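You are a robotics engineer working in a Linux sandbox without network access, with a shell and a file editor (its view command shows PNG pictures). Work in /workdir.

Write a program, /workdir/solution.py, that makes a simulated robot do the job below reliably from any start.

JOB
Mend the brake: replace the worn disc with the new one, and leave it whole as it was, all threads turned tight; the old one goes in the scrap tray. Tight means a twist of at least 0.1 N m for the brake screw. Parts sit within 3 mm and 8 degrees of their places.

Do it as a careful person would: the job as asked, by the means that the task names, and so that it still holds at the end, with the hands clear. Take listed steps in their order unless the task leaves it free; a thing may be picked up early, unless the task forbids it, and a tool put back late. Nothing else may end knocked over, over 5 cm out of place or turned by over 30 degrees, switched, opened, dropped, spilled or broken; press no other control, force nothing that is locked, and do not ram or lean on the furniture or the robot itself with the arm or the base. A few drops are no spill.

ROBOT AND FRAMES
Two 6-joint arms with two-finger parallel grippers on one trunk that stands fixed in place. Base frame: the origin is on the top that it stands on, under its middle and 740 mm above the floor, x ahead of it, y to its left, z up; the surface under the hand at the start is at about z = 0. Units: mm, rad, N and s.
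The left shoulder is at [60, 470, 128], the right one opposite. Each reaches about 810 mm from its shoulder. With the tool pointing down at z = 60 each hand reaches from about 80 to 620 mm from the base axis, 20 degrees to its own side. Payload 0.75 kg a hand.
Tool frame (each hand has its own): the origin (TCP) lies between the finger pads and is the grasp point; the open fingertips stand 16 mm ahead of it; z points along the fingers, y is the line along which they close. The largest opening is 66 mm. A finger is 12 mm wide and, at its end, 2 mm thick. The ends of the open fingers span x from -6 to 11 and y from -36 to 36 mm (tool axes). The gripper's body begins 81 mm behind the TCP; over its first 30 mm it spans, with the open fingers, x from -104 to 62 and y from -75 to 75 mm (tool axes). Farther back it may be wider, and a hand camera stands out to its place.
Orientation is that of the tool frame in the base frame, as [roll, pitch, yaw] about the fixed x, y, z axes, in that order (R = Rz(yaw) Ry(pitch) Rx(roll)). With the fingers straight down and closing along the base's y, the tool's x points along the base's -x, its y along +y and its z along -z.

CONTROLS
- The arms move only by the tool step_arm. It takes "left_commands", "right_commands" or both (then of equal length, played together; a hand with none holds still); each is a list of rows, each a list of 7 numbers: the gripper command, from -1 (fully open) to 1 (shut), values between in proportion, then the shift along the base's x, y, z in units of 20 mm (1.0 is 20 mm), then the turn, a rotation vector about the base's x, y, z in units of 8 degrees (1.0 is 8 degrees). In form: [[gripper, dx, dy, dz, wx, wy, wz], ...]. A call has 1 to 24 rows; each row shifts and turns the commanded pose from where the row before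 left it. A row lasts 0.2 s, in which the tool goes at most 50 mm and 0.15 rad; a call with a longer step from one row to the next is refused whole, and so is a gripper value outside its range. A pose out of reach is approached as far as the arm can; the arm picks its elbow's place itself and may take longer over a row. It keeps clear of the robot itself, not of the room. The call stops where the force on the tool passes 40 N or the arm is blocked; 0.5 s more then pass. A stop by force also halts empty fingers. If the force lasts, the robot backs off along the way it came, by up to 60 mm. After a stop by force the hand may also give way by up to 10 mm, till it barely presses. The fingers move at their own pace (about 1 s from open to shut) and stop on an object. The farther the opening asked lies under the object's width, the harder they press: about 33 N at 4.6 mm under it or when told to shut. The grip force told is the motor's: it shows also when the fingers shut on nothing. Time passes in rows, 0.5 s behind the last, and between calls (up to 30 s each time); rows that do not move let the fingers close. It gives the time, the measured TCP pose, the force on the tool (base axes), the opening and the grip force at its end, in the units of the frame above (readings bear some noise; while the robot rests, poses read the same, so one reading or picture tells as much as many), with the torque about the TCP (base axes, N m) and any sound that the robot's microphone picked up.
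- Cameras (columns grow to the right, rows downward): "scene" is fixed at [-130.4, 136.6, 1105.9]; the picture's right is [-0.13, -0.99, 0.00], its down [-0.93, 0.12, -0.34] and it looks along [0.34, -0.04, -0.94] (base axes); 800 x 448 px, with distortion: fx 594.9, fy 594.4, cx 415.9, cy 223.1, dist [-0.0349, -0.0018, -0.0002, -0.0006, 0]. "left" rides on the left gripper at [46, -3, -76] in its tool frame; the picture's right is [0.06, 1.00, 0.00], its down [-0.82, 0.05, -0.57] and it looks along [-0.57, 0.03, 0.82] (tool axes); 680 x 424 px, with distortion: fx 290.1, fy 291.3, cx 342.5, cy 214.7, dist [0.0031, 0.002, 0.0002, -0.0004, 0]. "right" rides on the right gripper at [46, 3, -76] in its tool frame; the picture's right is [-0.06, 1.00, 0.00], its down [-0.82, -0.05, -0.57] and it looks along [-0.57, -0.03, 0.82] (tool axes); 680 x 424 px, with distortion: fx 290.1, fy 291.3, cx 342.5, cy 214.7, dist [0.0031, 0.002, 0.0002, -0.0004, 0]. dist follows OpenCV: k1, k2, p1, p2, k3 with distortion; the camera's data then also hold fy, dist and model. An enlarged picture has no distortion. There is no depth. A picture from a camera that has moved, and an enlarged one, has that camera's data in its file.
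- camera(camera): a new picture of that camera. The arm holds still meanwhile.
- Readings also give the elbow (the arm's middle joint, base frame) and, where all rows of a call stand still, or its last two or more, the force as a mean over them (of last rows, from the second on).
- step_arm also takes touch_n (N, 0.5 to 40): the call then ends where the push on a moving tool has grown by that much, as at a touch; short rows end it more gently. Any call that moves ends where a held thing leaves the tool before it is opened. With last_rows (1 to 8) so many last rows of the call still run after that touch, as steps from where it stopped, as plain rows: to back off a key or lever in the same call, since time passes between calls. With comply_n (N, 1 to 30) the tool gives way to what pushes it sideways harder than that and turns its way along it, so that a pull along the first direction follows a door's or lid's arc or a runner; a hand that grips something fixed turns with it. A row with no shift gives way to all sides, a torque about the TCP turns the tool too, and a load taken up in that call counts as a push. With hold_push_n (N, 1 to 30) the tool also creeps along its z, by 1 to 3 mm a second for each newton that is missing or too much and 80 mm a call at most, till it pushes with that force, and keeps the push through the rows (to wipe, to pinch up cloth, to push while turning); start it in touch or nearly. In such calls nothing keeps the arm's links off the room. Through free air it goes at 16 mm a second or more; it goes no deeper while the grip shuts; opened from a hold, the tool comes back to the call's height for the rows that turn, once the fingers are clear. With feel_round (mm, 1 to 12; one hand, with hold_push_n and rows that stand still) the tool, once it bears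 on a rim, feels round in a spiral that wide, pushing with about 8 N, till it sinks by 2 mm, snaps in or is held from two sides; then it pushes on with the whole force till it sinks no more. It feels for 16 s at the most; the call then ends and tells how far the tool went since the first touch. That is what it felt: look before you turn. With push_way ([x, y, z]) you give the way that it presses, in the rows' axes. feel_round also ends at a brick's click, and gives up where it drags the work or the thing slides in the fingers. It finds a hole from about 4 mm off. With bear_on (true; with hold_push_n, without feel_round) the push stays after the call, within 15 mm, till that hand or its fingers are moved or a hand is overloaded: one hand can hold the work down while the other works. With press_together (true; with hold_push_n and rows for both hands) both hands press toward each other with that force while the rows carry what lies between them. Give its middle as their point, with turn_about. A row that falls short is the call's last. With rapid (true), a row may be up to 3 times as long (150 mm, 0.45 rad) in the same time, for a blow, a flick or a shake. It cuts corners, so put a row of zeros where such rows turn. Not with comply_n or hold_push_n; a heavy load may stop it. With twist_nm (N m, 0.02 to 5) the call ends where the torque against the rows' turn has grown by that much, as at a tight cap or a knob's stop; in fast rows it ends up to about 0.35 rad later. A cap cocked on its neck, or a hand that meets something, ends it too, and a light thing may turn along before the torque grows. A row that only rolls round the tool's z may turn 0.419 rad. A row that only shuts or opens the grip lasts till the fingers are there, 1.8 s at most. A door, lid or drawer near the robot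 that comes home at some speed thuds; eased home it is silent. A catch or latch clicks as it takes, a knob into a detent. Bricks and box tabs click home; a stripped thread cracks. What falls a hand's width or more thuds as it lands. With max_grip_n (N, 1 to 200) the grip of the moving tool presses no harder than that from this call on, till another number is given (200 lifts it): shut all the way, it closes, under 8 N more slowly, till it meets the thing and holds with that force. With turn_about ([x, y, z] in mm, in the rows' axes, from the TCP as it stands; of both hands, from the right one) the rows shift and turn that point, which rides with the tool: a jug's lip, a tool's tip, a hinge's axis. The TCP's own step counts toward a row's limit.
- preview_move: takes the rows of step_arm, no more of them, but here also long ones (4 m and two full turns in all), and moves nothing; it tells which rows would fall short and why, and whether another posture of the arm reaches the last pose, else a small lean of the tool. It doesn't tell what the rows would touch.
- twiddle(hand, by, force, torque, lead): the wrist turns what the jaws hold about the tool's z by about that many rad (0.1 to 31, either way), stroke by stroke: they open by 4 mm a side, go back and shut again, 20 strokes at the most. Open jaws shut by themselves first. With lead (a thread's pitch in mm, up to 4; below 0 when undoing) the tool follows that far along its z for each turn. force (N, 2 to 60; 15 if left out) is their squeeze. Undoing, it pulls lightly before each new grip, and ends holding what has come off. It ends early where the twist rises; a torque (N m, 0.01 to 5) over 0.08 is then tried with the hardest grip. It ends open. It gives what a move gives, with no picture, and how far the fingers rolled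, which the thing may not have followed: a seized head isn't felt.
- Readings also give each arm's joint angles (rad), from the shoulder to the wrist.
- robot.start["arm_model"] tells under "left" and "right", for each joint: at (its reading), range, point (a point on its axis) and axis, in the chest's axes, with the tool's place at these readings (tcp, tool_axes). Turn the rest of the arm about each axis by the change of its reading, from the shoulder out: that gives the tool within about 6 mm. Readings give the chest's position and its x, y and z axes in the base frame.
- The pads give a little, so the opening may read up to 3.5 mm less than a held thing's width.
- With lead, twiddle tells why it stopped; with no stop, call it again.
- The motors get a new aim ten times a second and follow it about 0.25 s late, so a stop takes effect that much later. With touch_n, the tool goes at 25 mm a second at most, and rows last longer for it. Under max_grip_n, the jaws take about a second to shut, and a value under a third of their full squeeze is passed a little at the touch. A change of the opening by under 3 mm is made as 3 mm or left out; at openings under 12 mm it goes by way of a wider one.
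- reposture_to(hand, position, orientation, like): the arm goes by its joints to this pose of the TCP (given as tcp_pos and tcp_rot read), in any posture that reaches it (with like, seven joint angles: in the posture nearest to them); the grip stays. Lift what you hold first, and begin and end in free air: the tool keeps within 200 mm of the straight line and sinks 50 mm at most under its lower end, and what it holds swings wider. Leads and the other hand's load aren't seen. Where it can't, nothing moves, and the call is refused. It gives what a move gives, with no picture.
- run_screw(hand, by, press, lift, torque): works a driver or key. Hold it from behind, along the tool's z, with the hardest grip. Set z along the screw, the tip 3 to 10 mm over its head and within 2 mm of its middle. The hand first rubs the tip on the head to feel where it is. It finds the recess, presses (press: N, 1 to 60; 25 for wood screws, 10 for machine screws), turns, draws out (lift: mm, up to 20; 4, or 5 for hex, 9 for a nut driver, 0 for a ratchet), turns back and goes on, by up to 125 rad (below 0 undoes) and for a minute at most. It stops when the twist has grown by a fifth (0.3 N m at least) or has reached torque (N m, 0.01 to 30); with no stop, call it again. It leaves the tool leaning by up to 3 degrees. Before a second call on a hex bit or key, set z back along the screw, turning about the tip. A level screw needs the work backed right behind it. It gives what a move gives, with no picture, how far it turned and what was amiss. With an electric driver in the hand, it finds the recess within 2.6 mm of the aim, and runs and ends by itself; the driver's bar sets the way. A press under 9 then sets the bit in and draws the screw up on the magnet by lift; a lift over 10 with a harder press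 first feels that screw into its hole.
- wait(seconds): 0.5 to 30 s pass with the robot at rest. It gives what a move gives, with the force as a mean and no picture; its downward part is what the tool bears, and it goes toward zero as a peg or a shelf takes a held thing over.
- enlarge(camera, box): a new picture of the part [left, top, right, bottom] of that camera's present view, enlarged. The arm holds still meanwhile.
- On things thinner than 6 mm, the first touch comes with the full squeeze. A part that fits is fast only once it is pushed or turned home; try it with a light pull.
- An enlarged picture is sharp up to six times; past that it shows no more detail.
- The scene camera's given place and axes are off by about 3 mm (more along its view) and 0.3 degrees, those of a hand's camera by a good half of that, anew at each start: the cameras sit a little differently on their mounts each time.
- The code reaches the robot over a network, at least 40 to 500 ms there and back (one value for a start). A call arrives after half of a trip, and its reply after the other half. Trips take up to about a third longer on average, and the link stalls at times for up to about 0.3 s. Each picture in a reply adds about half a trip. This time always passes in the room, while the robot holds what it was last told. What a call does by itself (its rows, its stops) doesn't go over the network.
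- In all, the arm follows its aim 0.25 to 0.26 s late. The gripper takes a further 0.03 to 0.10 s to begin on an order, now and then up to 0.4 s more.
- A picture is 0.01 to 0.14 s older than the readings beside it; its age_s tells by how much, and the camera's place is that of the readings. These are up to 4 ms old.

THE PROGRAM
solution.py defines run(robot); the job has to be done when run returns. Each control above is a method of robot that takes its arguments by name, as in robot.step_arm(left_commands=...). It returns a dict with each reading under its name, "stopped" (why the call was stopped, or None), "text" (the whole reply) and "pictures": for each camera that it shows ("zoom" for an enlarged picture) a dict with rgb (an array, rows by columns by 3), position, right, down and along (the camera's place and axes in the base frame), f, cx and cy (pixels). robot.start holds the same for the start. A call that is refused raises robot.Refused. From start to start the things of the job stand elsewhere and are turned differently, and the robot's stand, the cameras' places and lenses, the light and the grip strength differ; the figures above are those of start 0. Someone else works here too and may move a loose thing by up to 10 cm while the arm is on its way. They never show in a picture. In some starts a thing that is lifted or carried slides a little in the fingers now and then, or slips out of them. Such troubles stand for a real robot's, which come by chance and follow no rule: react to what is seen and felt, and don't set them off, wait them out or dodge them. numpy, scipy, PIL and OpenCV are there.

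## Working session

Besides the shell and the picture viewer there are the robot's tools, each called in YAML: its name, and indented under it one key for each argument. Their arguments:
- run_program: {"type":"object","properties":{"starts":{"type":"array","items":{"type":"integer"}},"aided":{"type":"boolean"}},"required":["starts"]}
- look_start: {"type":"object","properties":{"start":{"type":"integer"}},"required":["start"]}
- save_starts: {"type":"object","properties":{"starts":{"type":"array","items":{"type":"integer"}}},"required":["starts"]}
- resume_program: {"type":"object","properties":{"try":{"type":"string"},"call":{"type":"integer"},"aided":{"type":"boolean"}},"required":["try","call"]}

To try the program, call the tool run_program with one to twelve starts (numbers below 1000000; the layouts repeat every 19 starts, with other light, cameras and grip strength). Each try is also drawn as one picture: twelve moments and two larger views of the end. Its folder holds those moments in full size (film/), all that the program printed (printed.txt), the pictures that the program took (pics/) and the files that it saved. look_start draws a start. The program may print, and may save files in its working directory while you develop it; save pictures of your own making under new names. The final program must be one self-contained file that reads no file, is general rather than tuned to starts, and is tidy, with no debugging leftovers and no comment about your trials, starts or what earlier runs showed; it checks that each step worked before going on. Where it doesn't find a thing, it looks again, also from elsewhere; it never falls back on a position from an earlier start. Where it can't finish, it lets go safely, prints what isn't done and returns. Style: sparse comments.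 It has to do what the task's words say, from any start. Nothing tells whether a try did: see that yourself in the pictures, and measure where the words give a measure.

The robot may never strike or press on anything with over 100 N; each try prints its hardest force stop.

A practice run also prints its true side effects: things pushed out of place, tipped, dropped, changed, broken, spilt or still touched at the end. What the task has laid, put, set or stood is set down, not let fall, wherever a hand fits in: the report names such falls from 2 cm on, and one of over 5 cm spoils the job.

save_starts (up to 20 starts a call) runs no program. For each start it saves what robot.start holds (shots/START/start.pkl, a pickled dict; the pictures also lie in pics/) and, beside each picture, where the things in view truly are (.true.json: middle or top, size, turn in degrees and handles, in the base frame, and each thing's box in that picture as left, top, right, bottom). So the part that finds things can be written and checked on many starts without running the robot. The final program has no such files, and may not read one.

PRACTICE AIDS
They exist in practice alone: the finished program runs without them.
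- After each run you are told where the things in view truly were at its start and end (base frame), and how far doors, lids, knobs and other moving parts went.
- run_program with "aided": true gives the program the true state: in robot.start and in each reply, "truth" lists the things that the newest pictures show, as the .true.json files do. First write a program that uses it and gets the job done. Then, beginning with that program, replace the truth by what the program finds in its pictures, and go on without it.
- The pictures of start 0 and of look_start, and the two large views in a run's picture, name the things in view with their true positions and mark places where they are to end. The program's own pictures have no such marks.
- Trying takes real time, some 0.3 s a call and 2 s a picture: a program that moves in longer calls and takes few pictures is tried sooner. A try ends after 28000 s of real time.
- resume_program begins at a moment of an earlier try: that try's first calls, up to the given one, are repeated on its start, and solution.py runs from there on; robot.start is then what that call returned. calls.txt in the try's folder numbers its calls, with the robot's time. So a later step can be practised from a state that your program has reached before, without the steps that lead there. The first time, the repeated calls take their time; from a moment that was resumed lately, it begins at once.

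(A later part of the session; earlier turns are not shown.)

View /workdir/pics/m0.png

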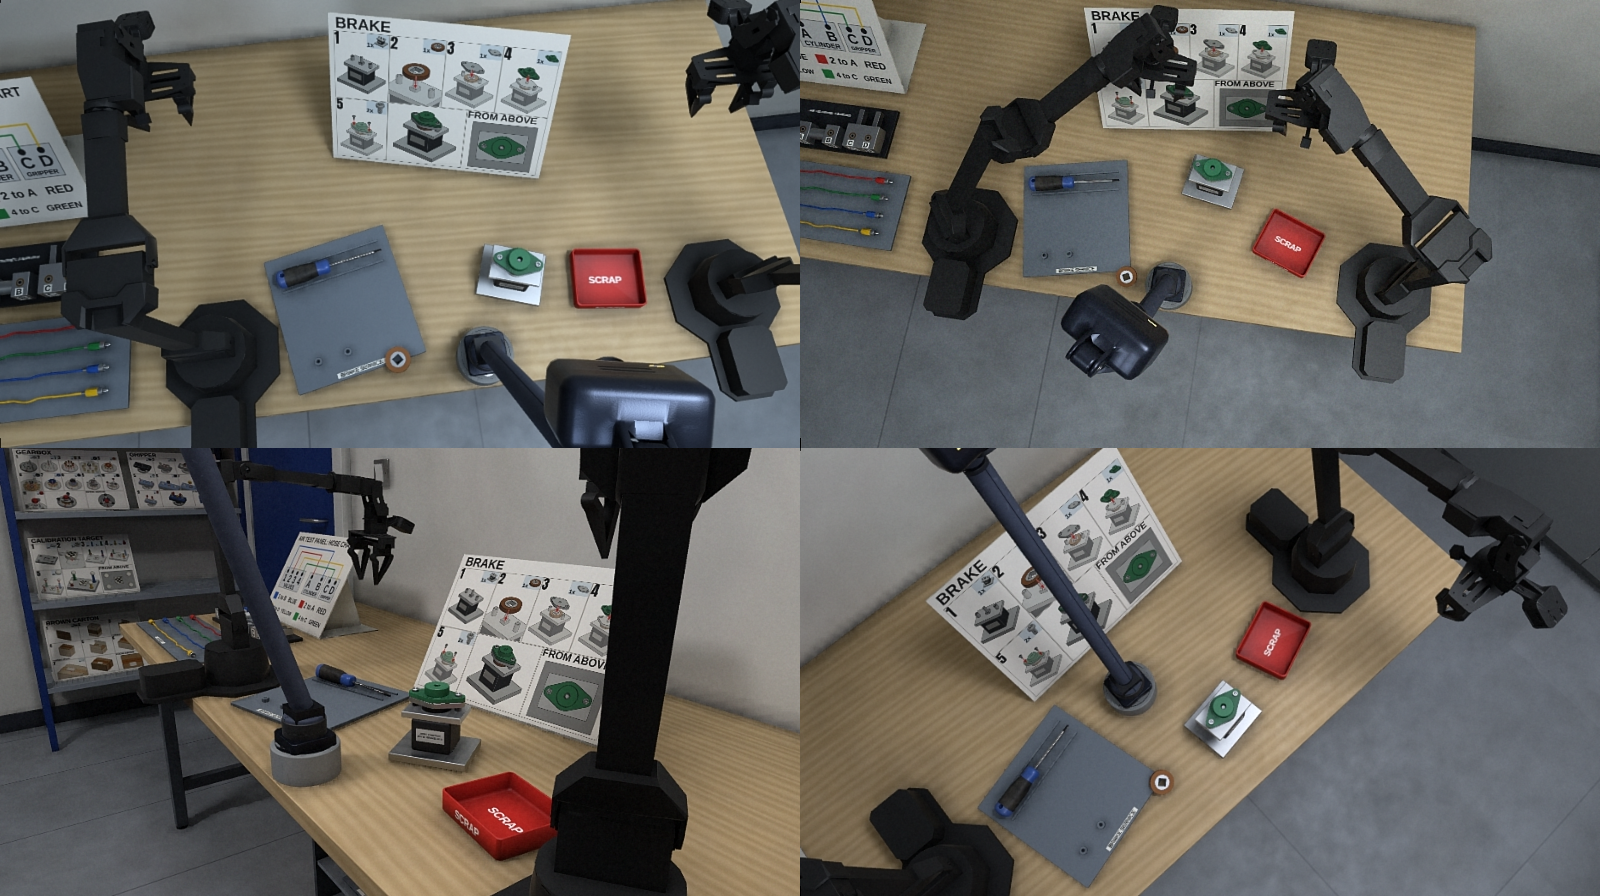

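View /workdir/pics/m1.png

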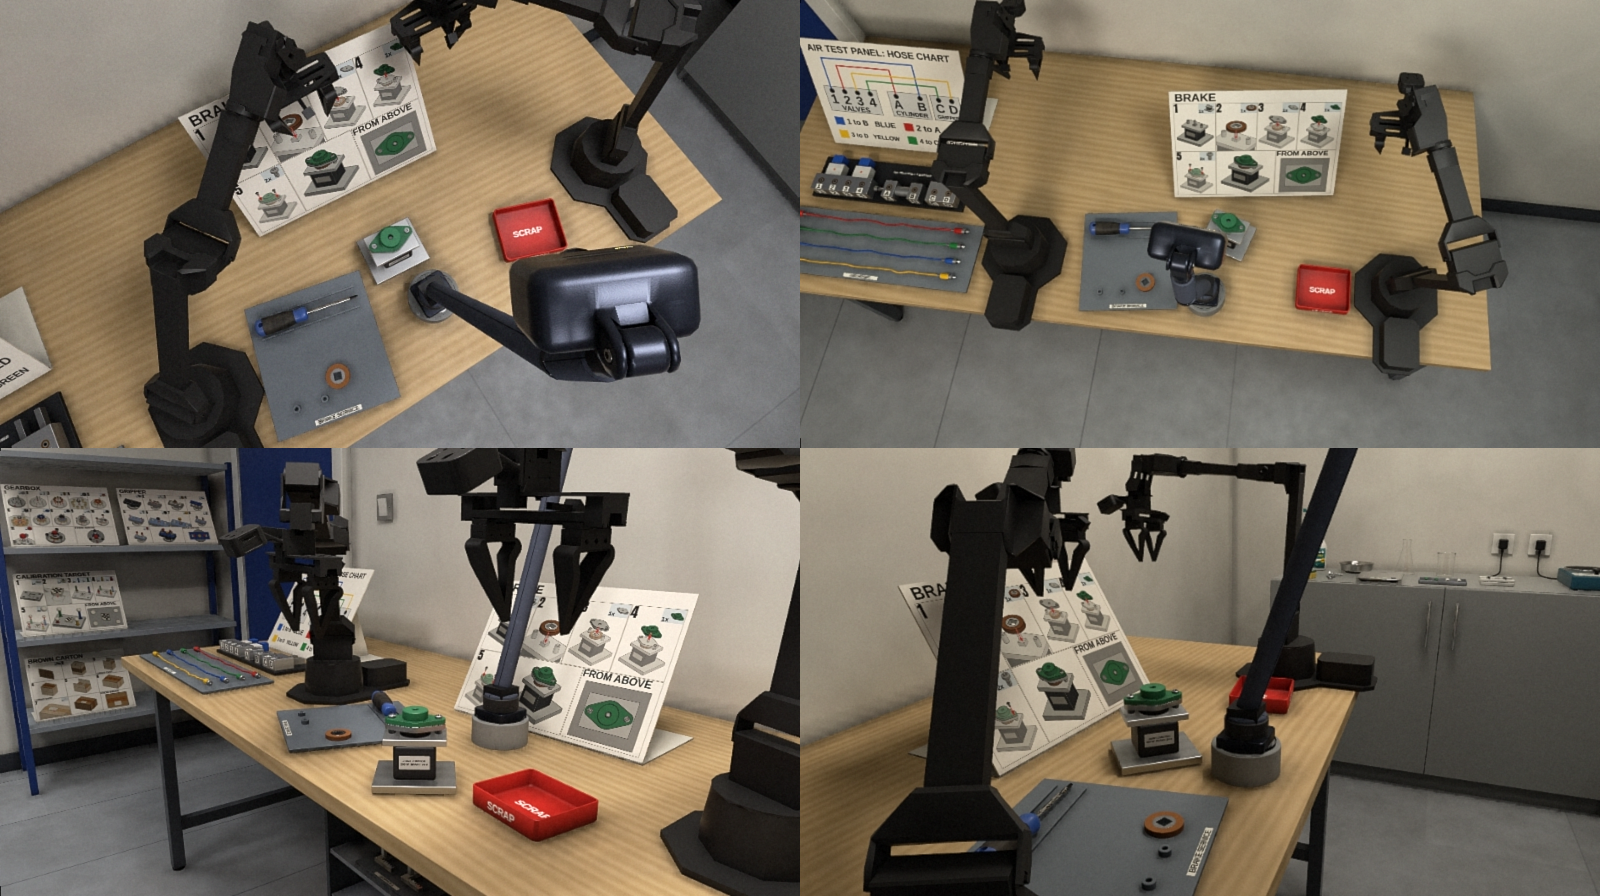

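View /workdir/pics/m2.png

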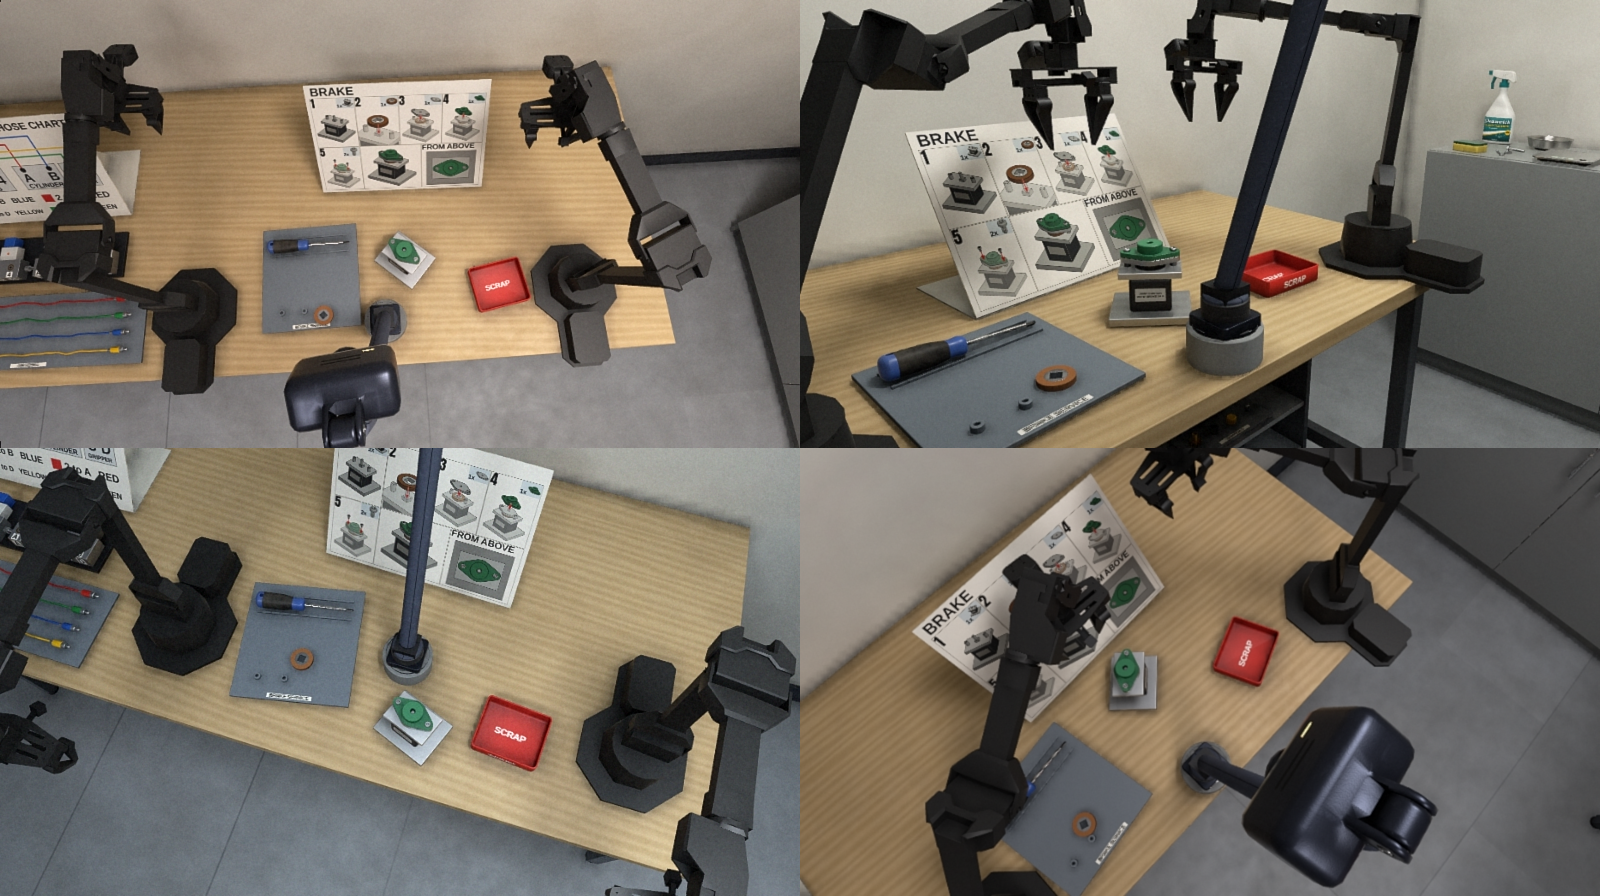

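View /workdir/pics/m3.png

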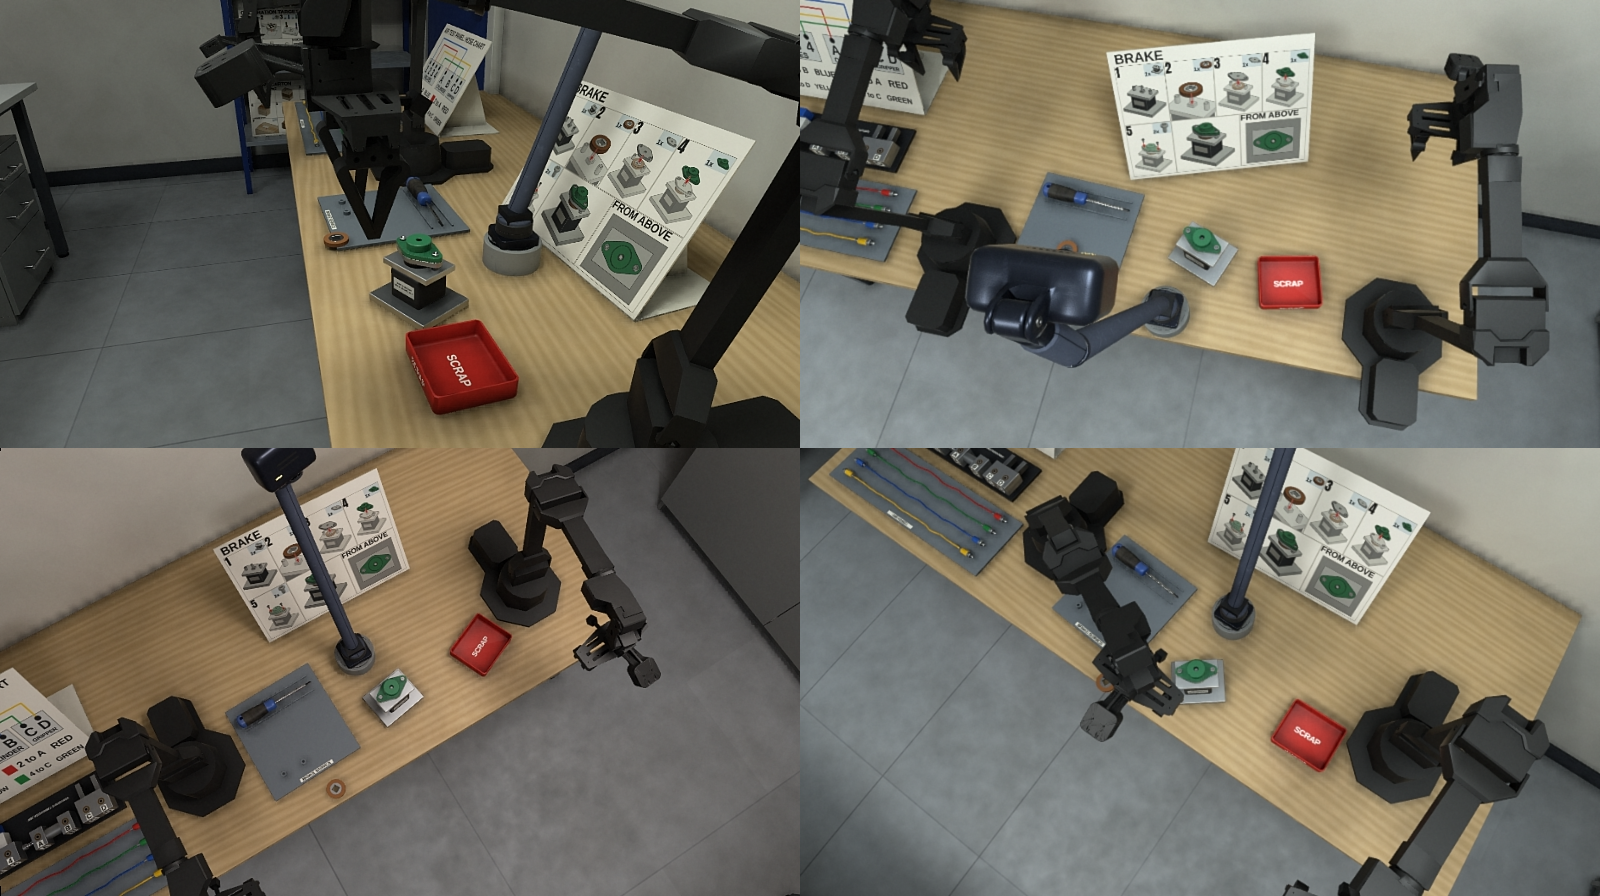

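View /workdir/pics/m4.png

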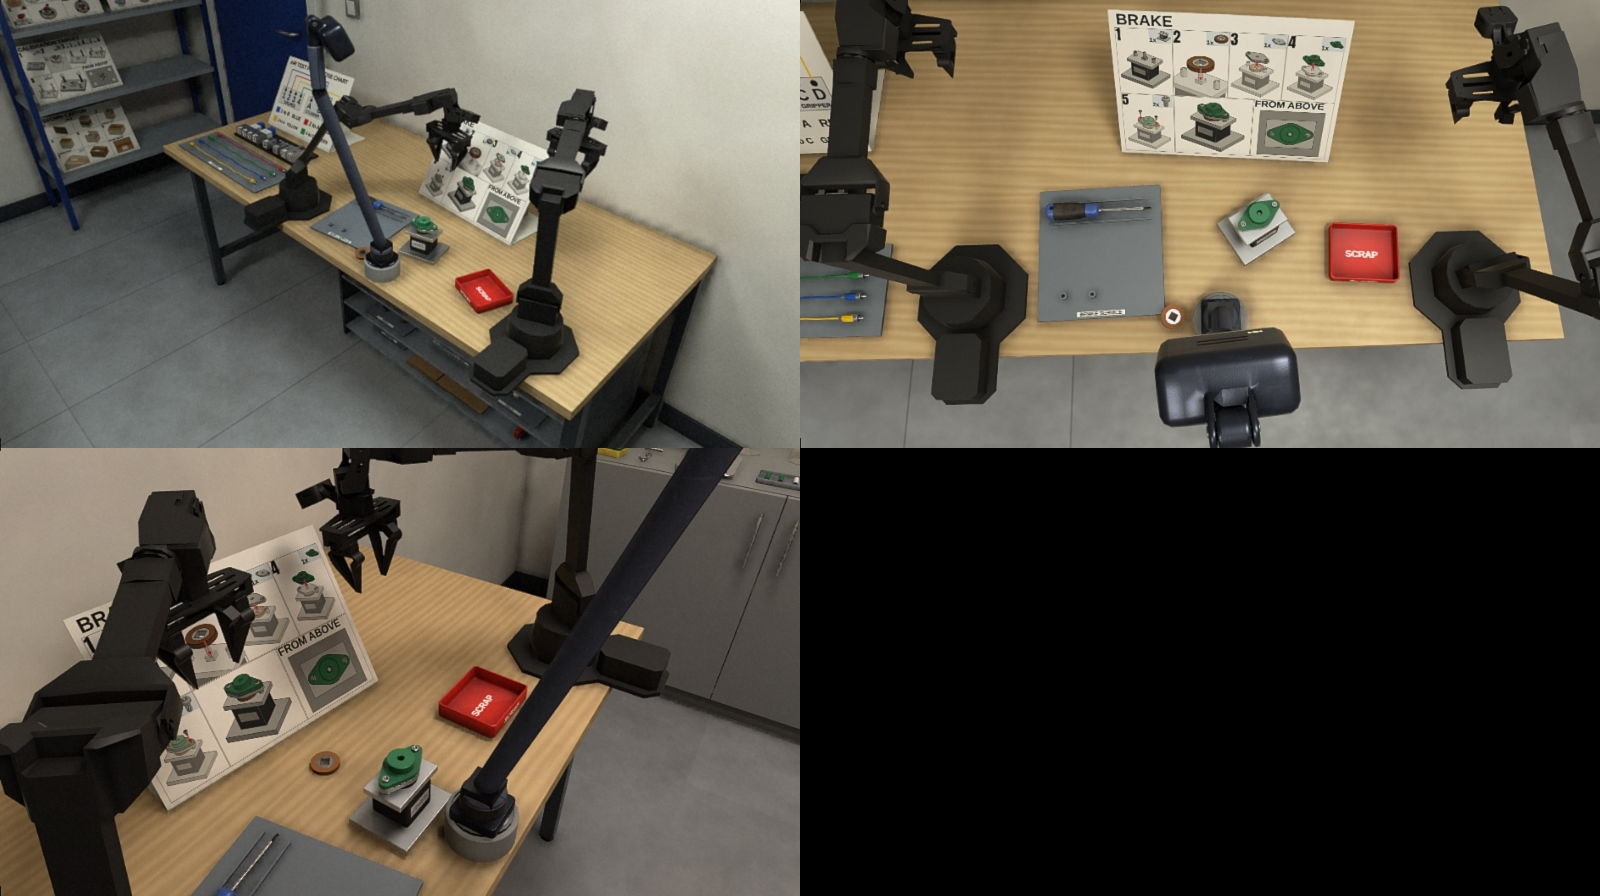

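```bash
cd /workdir; python3 -c "
import pickle,json
import numpy as np
for s in range(19):
    d=pickle.load(open(f'shots/{s}/start.pkl','rb'))
    t=json.load(open(f'shots/{s}/pics/000_scene.true.json'))
    p=d['pictures']['scene']
    print(s,'cam',p['position'],p['along'],p['f'],p['rgb'].shape, 'L',d['left_tcp_pos'],'R',d['right_tcp_pos'],d['chest position'], d['arm_model']['left']['point'][1],d['arm_model']['right']['point'][1], d['pictures']['left']['f'],d['pictures']['left']['rgb'].shape)
    for x in t['things']:
        if 'centre' in x and x['name'] not in('pressure plate','green magnet housing','brake screw'): print('    ',x['name'],x['centre'],x['size'],x['yaw'],x.get('handles',''))
"
```

```text
0 cam [-130.4  136.6 1105.9] [ 0.3412 -0.0439 -0.9389] 594.9 (448, 800, 3) L [396.3, 471.1, 281.5] R [308.5, -393.0, 288.0] [0.1, -0.1, 128.0] [60.0, 470.0, 0.0] [60.0, -470.0, 0.0] 290.1 (424, 680, 3)
     joint motor [146.0, -77.0, 52.0] [120.0, 100.0, 104.0] -109.0 
     new disc [15.0, 154.0, 13.0] [46.0, 46.0, 8.0] -54.0 
     scrap tray [114.0, -255.0, 15.0] [130.0, 110.0, 30.0] -97.0 
     cross screwdriver [205.0, 261.0, 24.0] [204.0, 34.0, 31.0] -78.0 [[193.0, 316.0, 24.0]]
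     repair board [127.0, 245.0, 9.0] [240.0, 260.0, 17.0] -78.0 
1 cam [-146.7 -130.6 1313.9] [ 0.2289  0.0326 -0.9729] 594.9 (448, 800, 3) L [348.8, 52.6, 235.4] R [269.9, -229.4, 329.5] [-0.0, 0.1, 128.1] [60.0, 470.0, 0.0] [60.0, -470.0, 0.0] 290.1 (424, 680, 3)
     joint motor [253.0, -59.0, 52.0] [120.0, 100.0, 104.0] -100.0 
     new disc [9.0, 98.0, 10.0] [46.0, 46.0, 8.0] -153.0 
     brake leaflet [470.0, 19.0, 133.0] [420.0, 193.0, 265.0] -83.0 
     cross screwdriver [205.0, 253.0, 24.0] [204.0, 34.0, 31.0] -78.0 [[193.0, 308.0, 24.0]]
     scrap tray [133.0, -247.0, 15.0] [130.0, 110.0, 30.0] -110.0 
     repair board [127.0, 236.0, 9.0] [240.0, 260.0, 17.0] -78.0 
2 cam [-314.7 -712.1  385.5] [ 0.5568  0.778  -0.2909] 578.0 (448, 800, 3) L [394.3, 468.3, 201.8] R [278.4, -312.9, 329.1] [0.0, 0.0, 128.1] [60.0, 470.0, 0.0] [60.0, -470.0, 0.0] 290.1 (424, 680, 3)
     joint motor [189.0, -62.0, 52.0] [120.0, 100.0, 104.0] -55.0 
     worn disc [189.0, -62.0, 80.0] [46.0, 46.0, 8.0] -55.0 
     cross screwdriver [231.0, 270.0, 24.0] [204.0, 34.0, 31.0] -74.0 [[215.0, 324.0, 24.0]]
     scrap tray [137.0, -269.0, 15.0] [130.0, 110.0, 30.0] -99.0 
     repair board [154.0, 248.0, 9.0] [240.0, 260.0, 17.0] -74.0 
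3 cam [ 339.5  -76.3 1151.2] [-0.2142  0.1953 -0.9571] 594.9 (448, 800, 3) L [314.3, 462.6, 285.9] R [394.5, -469.7, 202.1] [-0.1, -0.1, 128.0] [60.0, 470.0, 0.0] [60.0, -470.0, 0.0] 290.1 (424, 680, 3)
     joint motor [163.0, 96.0, 52.0] [120.0, 100.0, 104.0] 98.0 
     new disc [177.0, -72.0, 12.0] [46.0, 46.0, 8.0] -47.0 
     scrap tray [113.0, 279.0, 15.0] [130.0, 110.0, 30.0] 111.0 
4 cam [-107.6  107.7  982. ] [ 0.2518 -0.1538 -0.9555] 488.4 (448, 800, 3) L [351.3, 44.1, 238.5] R [356.0, -218.1, 237.3] [0.1, -0.0, 127.8] [60.0, 470.0, 0.0] [60.0, -470.0, 0.0] 290.1 (424, 680, 3)
     joint motor [125.0, 18.0, 52.0] [120.0, 100.0, 104.0] -95.0 
     new disc [-32.0, 234.0, 13.0] [46.0, 46.0, 8.0] 162.0 
     brake leaflet [379.0, 23.0, 133.0] [420.0, 193.0, 265.0] -94.0 
     cross screwdriver [103.0, 225.0, 24.0] [204.0, 34.0, 31.0] -102.0 [[115.0, 280.0, 24.0]]
     scrap tray [12.0, -242.0, 15.0] [130.0, 110.0, 30.0] -110.0 
     repair board [25.0, 242.0, 9.0] [240.0, 260.0, 17.0] -102.0 
5 cam [-397.6  -74.7 1427.7] [ 0.3842  0.0458 -0.9221] 594.9 (448, 800, 3) L [396.7, 471.1, 303.0] R [287.6, -389.0, 308.9] [0.0, -0.1, 128.0] [60.0, 470.0, 0.0] [60.0, -470.0, 0.0] 290.1 (424, 680, 3)
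     joint motor [165.0, -39.0, 52.0] [120.0, 100.0, 104.0] -108.0 
     new disc [17.0, 151.0, 13.0] [46.0, 46.0, 8.0] -48.0 
     brake leaflet [383.0, -84.0, 133.0] [420.0, 193.0, 265.0] -83.0 
     scrap tray [48.0, -288.0, 15.0] [130.0, 110.0, 30.0] -90.0 
     cross screwdriver [152.0, 212.0, 24.0] [204.0, 34.0, 31.0] -82.0 [[145.0, 268.0, 24.0]]
6 cam [742.3 694.2 351.7] [-0.6069 -0.7649 -0.2158] 594.9 (448, 800, 3) L [349.0, 361.7, 293.8] R [345.7, -62.6, 235.3] [-0.1, -0.0, 128.0] [60.0, 470.0, 0.0] [60.0, -470.0, 0.0] 290.1 (424, 680, 3)
     joint motor [230.0, 48.0, 52.0] [120.0, 100.0, 104.0] 139.0 
     new disc [227.0, -175.0, 13.0] [46.0, 46.0, 8.0] -97.0 
     worn disc [230.0, 48.0, 80.0] [46.0, 46.0, 8.0] 139.0 
     repair board [163.0, -236.0, 9.0] [240.0, 260.0, 17.0] 69.0 
     scrap tray [172.0, 226.0, 15.0] [130.0, 110.0, 30.0] 83.0 
     cross screwdriver [88.0, -208.0, 24.0] [204.0, 34.0, 31.0] 69.0 [[68.0, -261.0, 24.0]]
7 cam [-216.6  701.4  374.5] [ 0.34   -0.8961 -0.2851] 561.8 (448, 800, 3) L [286.7, 33.6, 264.7] R [395.7, -471.3, 256.9] [0.2, -0.2, 128.1] [60.0, 470.0, 0.0] [60.0, -470.0, 0.0] 290.1 (424, 680, 3)
     joint motor [144.0, 2.0, 52.0] [120.0, 100.0, 104.0] -140.0 
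     new disc [39.0, 188.0, 13.0] [46.0, 46.0, 8.0] 161.0 
     worn disc [144.0, 2.0, 80.0] [46.0, 46.0, 8.0] -140.0 
     brake leaflet [398.0, -69.0, 133.0] [420.0, 193.0, 265.0] -94.0 
     cross screwdriver [181.0, 246.0, 24.0] [204.0, 34.0, 31.0] -81.0 [[172.0, 302.0, 24.0]]
     repair board [102.0, 233.0, 9.0] [240.0, 260.0, 17.0] -81.0 
8 cam [-114.2  -63.8 1126. ] [ 0.3047 -0.019  -0.9523] 453.9 (448, 800, 3) L [396.8, 468.7, 302.9] R [307.5, -357.4, 309.0] [-0.1, 0.2, 128.1] [60.0, 470.0, 0.0] [60.0, -470.0, 0.0] 290.1 (424, 680, 3)
     joint motor [151.0, -54.0, 52.0] [120.0, 100.0, 104.0] -131.0 
     new disc [25.0, 151.0, 13.0] [46.0, 46.0, 8.0] 39.0 
     scrap tray [71.0, -281.0, 15.0] [130.0, 110.0, 30.0] -80.0 
     brake leaflet [439.0, -62.0, 133.0] [420.0, 193.0, 265.0] -92.0 
     cross screwdriver [203.0, 186.0, 24.0] [204.0, 34.0, 31.0] -89.0 [[202.0, 242.0, 24.0]]
9 cam [-464.2  469.7  369.4] [ 0.6874 -0.6715 -0.2768] 565.8 (448, 800, 3) L [284.8, 47.0, 262.2] R [323.3, -265.8, 273.9] [-0.1, -0.1, 128.1] [60.0, 470.0, 0.0] [60.0, -470.0, 0.0] 290.1 (424, 680, 3)
     joint motor [171.0, -14.0, 52.0] [120.0, 100.0, 104.0] -129.0 
     new disc [82.0, 196.0, 13.0] [46.0, 46.0, 8.0] 149.0 
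     worn disc [171.0, -14.0, 80.0] [46.0, 46.0, 8.0] -129.0 
     brake leaflet [446.0, -2.0, 133.0] [420.0, 193.0, 265.0] -82.0 
     scrap tray [132.0, -247.0, 15.0] [130.0, 110.0, 30.0] -94.0 
     cross screwdriver [224.0, 246.0, 24.0] [204.0, 34.0, 31.0] -85.0 [[219.0, 302.0, 24.0]]
     repair board [145.0, 239.0, 9.0] [240.0, 260.0, 17.0] -85.0 
10 cam [ 439.   149.7 1111.8] [-0.3548 -0.1048 -0.9291] 589.1 (448, 800, 3) L [372.4, 440.7, 285.5] R [394.6, -470.1, 202.3] [-0.0, 0.1, 128.1] [60.0, 470.0, 0.0] [60.0, -470.0, 0.0] 290.1 (424, 680, 3)
     joint motor [130.0, 51.0, 52.0] [120.0, 100.0, 104.0] 68.0 
     new disc [60.0, -206.0, 13.0] [46.0, 46.0, 8.0] 176.0 
     yellow hose plug [176.0, -692.0, 16.0] [15.0, 15.0, 40.0] 180.0 
     blue hose plug [135.0, -692.0, 16.0] [15.0, 15.0, 40.0] 180.0 
     green hose plug [94.0, -692.0, 16.0] [15.0, 15.0, 40.0] 180.0 
     scrap tray [88.0, 235.0, 15.0] [130.0, 110.0, 30.0] 85.0 
11 cam [-91.5  69.5 972.5] [ 0.2178 -0.227  -0.9492] 468.3 (448, 800, 3) L [287.4, 14.7, 235.5] R [316.0, -273.9, 314.1] [-0.0, -0.1, 128.1] [60.0, 470.0, 0.0] [60.0, -470.0, 0.0] 290.1 (424, 680, 3)
     joint motor [240.0, -23.0, 52.0] [120.0, 100.0, 104.0] -45.0 
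     new disc [97.0, 243.0, 13.0] [46.0, 46.0, 8.0] 160.0 
     brake leaflet [443.0, -17.0, 133.0] [420.0, 193.0, 265.0] -87.0 
     cross screwdriver [232.0, 262.0, 24.0] [204.0, 34.0, 31.0] -81.0 [[223.0, 317.0, 24.0]]
     repair board [153.0, 249.0, 9.0] [240.0, 260.0, 17.0] -81.0 
     scrap tray [112.0, -242.0, 15.0] [130.0, 110.0, 30.0] -67.0 
12 cam [367.1 781.8 499.7] [-0.2175 -0.8678 -0.4467] 556.9 (448, 800, 3) L [309.7, 352.9, 300.5] R [394.6, -469.6, 202.1] [-0.0, -0.1, 128.0] [60.0, 470.0, 0.0] [60.0, -470.0, 0.0] 290.1 (424, 680, 3)
     joint motor [189.0, 84.0, 52.0] [120.0, 100.0, 104.0] 120.0 
     new disc [290.0, -132.0, 13.0] [46.0, 46.0, 8.0] -2.0 
     worn disc [189.0, 84.0, 80.0] [46.0, 46.0, 8.0] 120.0 
     yellow hose plug [276.0, -692.0, 16.0] [15.0, 15.0, 40.0] 180.0 
     scrap tray [178.0, 250.0, 15.0] [130.0, 110.0, 30.0] 93.0 
     repair board [170.0, -233.0, 9.0] [240.0, 260.0, 17.0] 93.0 
     cross screwdriver [90.0, -238.0, 24.0] [204.0, 34.0, 31.0] 93.0 [[93.0, -294.0, 24.0]]
13 cam [-202.9 -149.4 1059.2] [ 0.3752  0.0736 -0.924 ] 506.1 (448, 800, 3) L [300.1, 469.3, 315.4] R [287.8, -429.6, 320.8] [0.0, -0.2, 128.2] [60.0, 470.0, 0.0] [60.0, -470.0, 0.0] 290.1 (424, 680, 3)
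     joint motor [144.0, -50.0, 52.0] [120.0, 100.0, 104.0] -112.0 
     new disc [92.0, 244.0, 13.0] [46.0, 46.0, 8.0] 177.0 
     cross screwdriver [217.0, 234.0, 24.0] [204.0, 34.0, 31.0] -93.0 [[220.0, 290.0, 24.0]]
     scrap tray [114.0, -243.0, 15.0] [130.0, 110.0, 30.0] -78.0 
     red hose plug [147.0, 692.0, 16.0] [15.0, 15.0, 40.0] 0.0 
     repair board [137.0, 238.0, 9.0] [240.0, 260.0, 17.0] -93.0 
     green hose plug [106.0, 692.0, 16.0] [15.0, 15.0, 40.0] 0.0 
     blue hose plug [65.0, 692.0, 16.0] [15.0, 15.0, 40.0] 0.0 
14 cam [ 482.6 -110.3 1459.3] [-0.2416  0.1448 -0.9595] 594.9 (448, 800, 3) L [341.6, 414.5, 283.3] R [394.7, -469.9, 201.9] [0.0, 0.0, 128.0] [60.0, 470.0, 0.0] [60.0, -470.0, 0.0] 290.1 (424, 680, 3)
     joint motor [143.0, 27.0, 52.0] [120.0, 100.0, 104.0] 100.0 
     new disc [267.0, -206.0, 4.0] [46.0, 46.0, 8.0] 119.0 
     yellow hose plug [226.0, -642.0, 16.0] [15.0, 15.0, 40.0] 180.0 
     blue hose plug [185.0, -642.0, 16.0] [15.0, 15.0, 40.0] 180.0 
     green hose plug [144.0, -642.0, 16.0] [15.0, 15.0, 40.0] 180.0 
     scrap tray [141.0, 290.0, 15.0] [130.0, 110.0, 30.0] 113.0 
     red hose plug [103.0, -642.0, 16.0] [15.0, 15.0, 40.0] 180.0 
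     repair board [85.0, -229.0, 9.0] [240.0, 260.0, 17.0] 92.0 
15 cam [ 379.7  211.5 1016.7] [-0.2368 -0.1603 -0.9582] 462.4 (448, 800, 3) L [418.7, 424.2, 238.3] R [286.8, -4.9, 235.2] [-0.1, -0.1, 127.7] [60.0, 470.0, 0.0] [60.0, -470.0, 0.0] 290.1 (424, 680, 3)
     joint motor [173.0, 19.0, 52.0] [120.0, 100.0, 104.0] 127.0 
     new disc [290.0, -154.0, 4.0] [46.0, 46.0, 8.0] -27.0 
     repair board [100.0, -246.0, 9.0] [240.0, 260.0, 17.0] 85.0 
     scrap tray [138.0, 289.0, 15.0] [130.0, 110.0, 30.0] 91.0 
     cross screwdriver [20.0, -239.0, 24.0] [204.0, 34.0, 31.0] 85.0 [[16.0, -296.0, 24.0]]
16 cam [ -885.1 -1007.8  1016.5] [ 0.6035  0.5945 -0.5314] 594.9 (448, 800, 3) L [286.1, 27.5, 235.4] R [338.6, -346.2, 312.6] [0.1, 0.2, 128.0] [60.0, 470.0, 0.0] [60.0, -470.0, 0.0] 290.1 (424, 680, 3)
     joint motor [153.0, -14.0, 52.0] [120.0, 100.0, 104.0] -76.0 
     new disc [14.0, 98.0, 10.0] [46.0, 46.0, 8.0] 151.0 
     worn disc [153.0, -14.0, 80.0] [46.0, 46.0, 8.0] -76.0 
     brake leaflet [466.0, 21.0, 133.0] [420.0, 193.0, 265.0] -95.0 
     cross screwdriver [217.0, 240.0, 24.0] [204.0, 34.0, 31.0] -82.0 [[209.0, 296.0, 24.0]]
     repair board [138.0, 228.0, 9.0] [240.0, 260.0, 17.0] -82.0 
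     scrap tray [120.0, -267.0, 15.0] [130.0, 110.0, 30.0] -111.0 
17 cam [-141.4    8.4 1125.3] [ 0.287  -0.0076 -0.9579] 594.9 (448, 800, 3) L [395.8, 471.0, 266.6] R [284.3, -418.1, 274.2] [0.1, 0.1, 128.2] [60.0, 470.0, 0.0] [60.0, -470.0, 0.0] 290.1 (424, 680, 3)
     joint motor [179.0, -75.0, 52.0] [120.0, 100.0, 104.0] -58.0 
     new disc [12.0, 89.0, 9.0] [46.0, 46.0, 8.0] -27.0 
     scrap tray [122.0, -278.0, 15.0] [130.0, 110.0, 30.0] -94.0 
     cross screwdriver [223.0, 231.0, 24.0] [204.0, 34.0, 31.0] -88.0 [[221.0, 287.0, 24.0]]
     repair board [143.0, 228.0, 9.0] [240.0, 260.0, 17.0] -88.0 
     green hose plug [106.0, 692.0, 16.0] [15.0, 15.0, 40.0] 0.0 
18 cam [-204.4  497.3  690.6] [ 0.4236 -0.6675 -0.6124] 594.9 (448, 800, 3) L [332.8, 117.5, 236.1] R [306.8, -174.3, 237.4] [-0.1, 0.1, 128.3] [60.0, 470.0, 0.0] [60.0, -470.0, 0.0] 290.1 (424, 680, 3)
     joint motor [112.0, 29.0, 52.0] [120.0, 100.0, 104.0] -92.0 
     new disc [265.0, 15.0, 4.0] [46.0, 46.0, 8.0] -145.0 
     worn disc [112.0, 29.0, 80.0] [46.0, 46.0, 8.0] -92.0 
     brake leaflet [450.0, -12.0, 133.0] [420.0, 193.0, 265.0] -101.0 
     cross screwdriver [213.0, 262.0, 24.0] [204.0, 34.0, 31.0] -81.0 [[205.0, 318.0, 24.0]]
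     scrap tray [120.0, -241.0, 15.0] [130.0, 110.0, 30.0] -92.0 
     repair board [134.0, 250.0, 9.0] [240.0, 260.0, 17.0] -81.0 
```

```bash
cd /workdir; cat > solution.py <<'EOF'
import numpy as np, cv2
def proj(p,X):
    d=np.array(X,float)-p['position']
    return np.array([p['cx']+p['f']*d@p['right']/(d@p['along']),p['cy']+p['f']*d@p['down']/(d@p['along'])])
def run(robot):
    p=robot.start['pictures']['scene']
    for t in robot.start['truth']['scene'] if isinstance(robot.start['truth'],dict) and 'scene' in robot.start['truth'] else []:
        print(t)
    tr=robot.start['truth']
    print(type(tr), str(tr)[:1500])
    things=tr if isinstance(tr,list) else tr.get('things')
    for t in things:
        if t['name'] in('joint motor','new disc','brake leaflet','cross screwdriver','repair board') and 'centre' in t:
            c=proj(p,t['centre']); 
            r=max(t['size'])*0.7*p['f']/np.linalg.norm(np.array(t['centre'])-p['position'])
            box=[int(max(0,c[0]-r*1.3)),int(max(0,c[1]-r)),int(min(799,c[0]+r*1.3)),int(min(447,c[1]+r))]
            o=robot.enlarge(camera='scene',box=box)
            z=o['pictures']['zoom']
            print(t['name'],box,{k:(v if k!='rgb' else v.shape) for k,v in z.items()})
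    print(o['text'])
EOF
```

```text
(no output)
```

run_program:
  starts: [9]
  aided: true

```text
start 9: the program ran to its end; ended at 2 s after 5 calls; force stops 0; side effects: none; picture: runs/003_start9/film.png
truly, at the start (base frame, mm): joint motor middle [171.0, -14.0, 52.0], turned -129.0 degrees; new disc middle [82.0, 196.0, 13.0], turned 149.0 degrees; pressure plate middle [171.0, -14.0, 88.0], turned -129.0 degrees; green magnet housing middle [171.0, -14.0, 102.0], turned -129.0 degrees; brake screw middle [192.0, 13.0, 96.0], turned -129.0 degrees; brake screw middle [149.0, -40.0, 96.0], turned -129.0 degrees; worn disc middle [171.0, -14.0, 80.0], turned -129.0 degrees; scrap tray top [132.0, -247.0, 4.0], turned -94.0 degrees; brake leaflet middle [446.0, -2.0, 133.0], turned -82.0 degrees; scrap tray middle [132.0, -247.0, 15.0], turned -94.0 degrees; cross screwdriver middle [224.0, 246.0, 24.0], turned -85.0 degrees; repair board middle [145.0, 239.0, 9.0], turned -85.0 degrees
truly, at the end (base frame, mm): joint motor middle [171.0, -14.0, 52.0], turned -129.0 degrees; new disc middle [82.0, 196.0, 13.0], turned 149.0 degrees; pressure plate middle [171.0, -14.0, 88.0], turned -129.0 degrees; green magnet housing middle [171.0, -14.0, 102.0], turned -129.0 degrees; brake screw middle [192.0, 13.0, 96.0], turned -129.0 degrees; brake screw middle [149.0, -40.0, 96.0], turned -129.0 degrees; worn disc middle [171.0, -14.0, 80.0], turned -129.0 degrees; scrap tray top [132.0, -247.0, 4.0], turned -94.0 degrees; brake leaflet middle [446.0, -2.0, 133.0], turned -82.0 degrees; scrap tray middle [132.0, -247.0, 15.0], turned -94.0 degrees; cross screwdriver middle [224.0, 246.0, 24.0], turned -85.0 degrees; repair board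 middle [145.0, 239.0, 9.0], turned -85.0 degrees
0, 20.0], 'yaw': -129.0, 'tilt': 0, 'foot_top_z': [92.0, 112.0]}, {'name': 'brake screw', 'centre': [192.0, 13.0, 96.0], 'size': [11.0, 11.0, 15.0], 'yaw': -129.0, 'tilt': 0, 'foot_top_z': [88.0, 103.0]}, {'name': 'brake screw', 'centre': [149.0, -40.0, 96.0], 'size': [11.0, 11.0, 15.0], 'yaw': -129.0, 'tilt': 0, 'foot_top_z': [88.0, 103.0]}, {'name': 'worn disc', 'centre': [171.0, -14.0, 80.0], 'size': [46.0, 46.0, 8.0], 'yaw': -129.0, 'tilt': 0, 'foot_top_z': [76.0, 84.0]}, {'name': 'scrap tray', 'top': [132.0, -247.0, 4.0], 'size': [120.0, 100.0], 'yaw': -94.0}, {'name': 'brake leaflet', 'centre': [446.0, -2.0, 133.0], 'size': [420.0, 193.0, 265.0], 'yaw': -82.0, 'tilt': 0, 'foot_top_z': [0.0, 265.0]}, {'name': 'scrap tray', 'centre': [132.0, -247.0, 15.0], 'size': [130.0, 110.0, 30.0], 'yaw': -94.0, 'tilt': 0, 'foot_top_z': [0.0, 30.0]}, {'name': 'cross screwdriver', 'centre': [224.0, 246.0, 24.0], 'size': [204.0, 34.0, 31.0], 'yaw': -85.0, 'tilt': 0, 'foot_top_z': [9.0, 40.0], 'ha
joint motor [278, 224, 422, 335] {'position': array([-464.2,  469.7,  369.4]), 'right': array([-0.6988, -0.7153,  0.    ]), 'down': array([-0.198 ,  0.1934, -0.9609]), 'along': array([ 0.6874, -0.6715, -0.2768]), 'f': 2273.4, 'cx': 665.5, 'cy': -3.5, 'age_s': 0.032, 'rgb': (448, 800, 3)}
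new disc [222, 353, 289, 404] {'position': array([-464.2,  469.7,  369.4]), 'right': array([-0.6988, -0.7153,  0.    ]), 'down': array([-0.198 ,  0.1934, -0.9609]), 'along': array([ 0.6874, -0.6715, -0.2768]), 'f': 4877.4, 'cx': 1790.5, 'cy': -1124.9, 'age_s': 0.042, 'rgb': (448, 800, 3)}
brake leaflet [42, 40, 453, 356] {'position': array([-464.2,  469.7,  369.4]), 'right': array([-0.6988, -0.7153,  0.    ]), 'down': array([-0.198 ,  0.1934, -0.9609]), 'along': array([ 0.6874, -0.6715, -0.2768]), 'f': 786.7, 'cx': 597.1, 'cy': 259.6, 'age_s': 0.028, 'rgb': (448, 800, 3)}
cross screwdriver [32, 242, 294, 443] {'position': array([-464.2,  469.7,  369.4]), 'right': array([-0.6988, -0.7153,  0.    ]), 'down': array([-0.198 ,  0.1934, -0.9609]), 'along': array([ 0.6874, -0.6715, -0.2768]), 'f': 1229.5, 'cx': 933.3, 'cy': -41.4, 'age_s': 0.035, 'rgb': (448, 800, 3)}
repair board [17, 236, 376, 447] {'position': array([-464.2,  469.7,  369.4]), 'right': array([-0.6988, -0.7153,  0.    ]), 'down': array([-0.198 ,  0.1934, -0.9609]), 'along': array([ 0.6874, -0.6715, -0.2768]), 'f': 1169.1, 'cx': 863.3, 'cy': -26.7, 'age_s': 0.018, 'rgb': (448, 800, 3)}
2.07 times; it has an f, cx and cy of its own
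```

```bash
cd /workdir; ls -R runs/003_start9; cat runs/003_start9/calls.txt; head -c 600 runs/003_start9/printed.txt; python3 -c "
from PIL import Image
import glob
fs=sorted(glob.glob('runs/003_start9/pics/*zoom*.png'))
im=Image.new('RGB',(1600,896))
for i,f in enumerate(fs[:4]): im.paste(Image.open(f),((i%2)*800,(i//2)*448))
im.save('pics/v.png')"
```

```text
runs/003_start9:
calls.txt
film
film.png
pics
printed.txt
solution.py

runs/003_start9/film:
00_0s.png
01_0s.png
02_0s.png
03_0s.png
04_0s.png
05_0s.png
06_2s.png
07_2s.png
08_2s.png
09_2s.png
10_2s.png
11_2s.png

runs/003_start9/pics:
000_left.json
000_left.png
000_right.json
000_right.png
000_scene.json
000_scene.png
001_zoom.json
001_zoom.png
002_zoom.json
002_zoom.png
003_zoom.json
003_zoom.png
004_zoom.json
004_zoom.png
005_zoom.json
005_zoom.png
1 0.2 s enlarge
2 0.5 s enlarge
3 0.8 s enlarge
4 1.2 s enlarge
5 1.5 s enlarge
<class 'list'> [{'name': 'joint motor', 'centre': [171.0, -14.0, 52.0], 'size': [120.0, 100.0, 104.0], 'yaw': -129.0, 'tilt': 0, 'foot_top_z': [0.0, 104.0]}, {'name': 'new disc', 'centre': [82.0, 196.0, 13.0], 'size': [46.0, 46.0, 8.0], 'yaw': 149.0, 'tilt': 0, 'foot_top_z': [9.0, 17.0]}, {'name': 'pressure plate', 'centre': [171.0, -14.0, 88.0], 'size': [88.0, 50.0, 8.0], 'yaw': -129.0, 'tilt': 0, 'foot_top_z': [84.0, 92.0]}, {'name': 'green magnet housing', 'centre': [171.0, -14.0, 102.0], 'size': [88.0, 50.0, 20.0], 'yaw': -129.0, 'tilt': 0, 'foot_top_z': [92.0, 112.0]}, {'name': 'brake scr
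```

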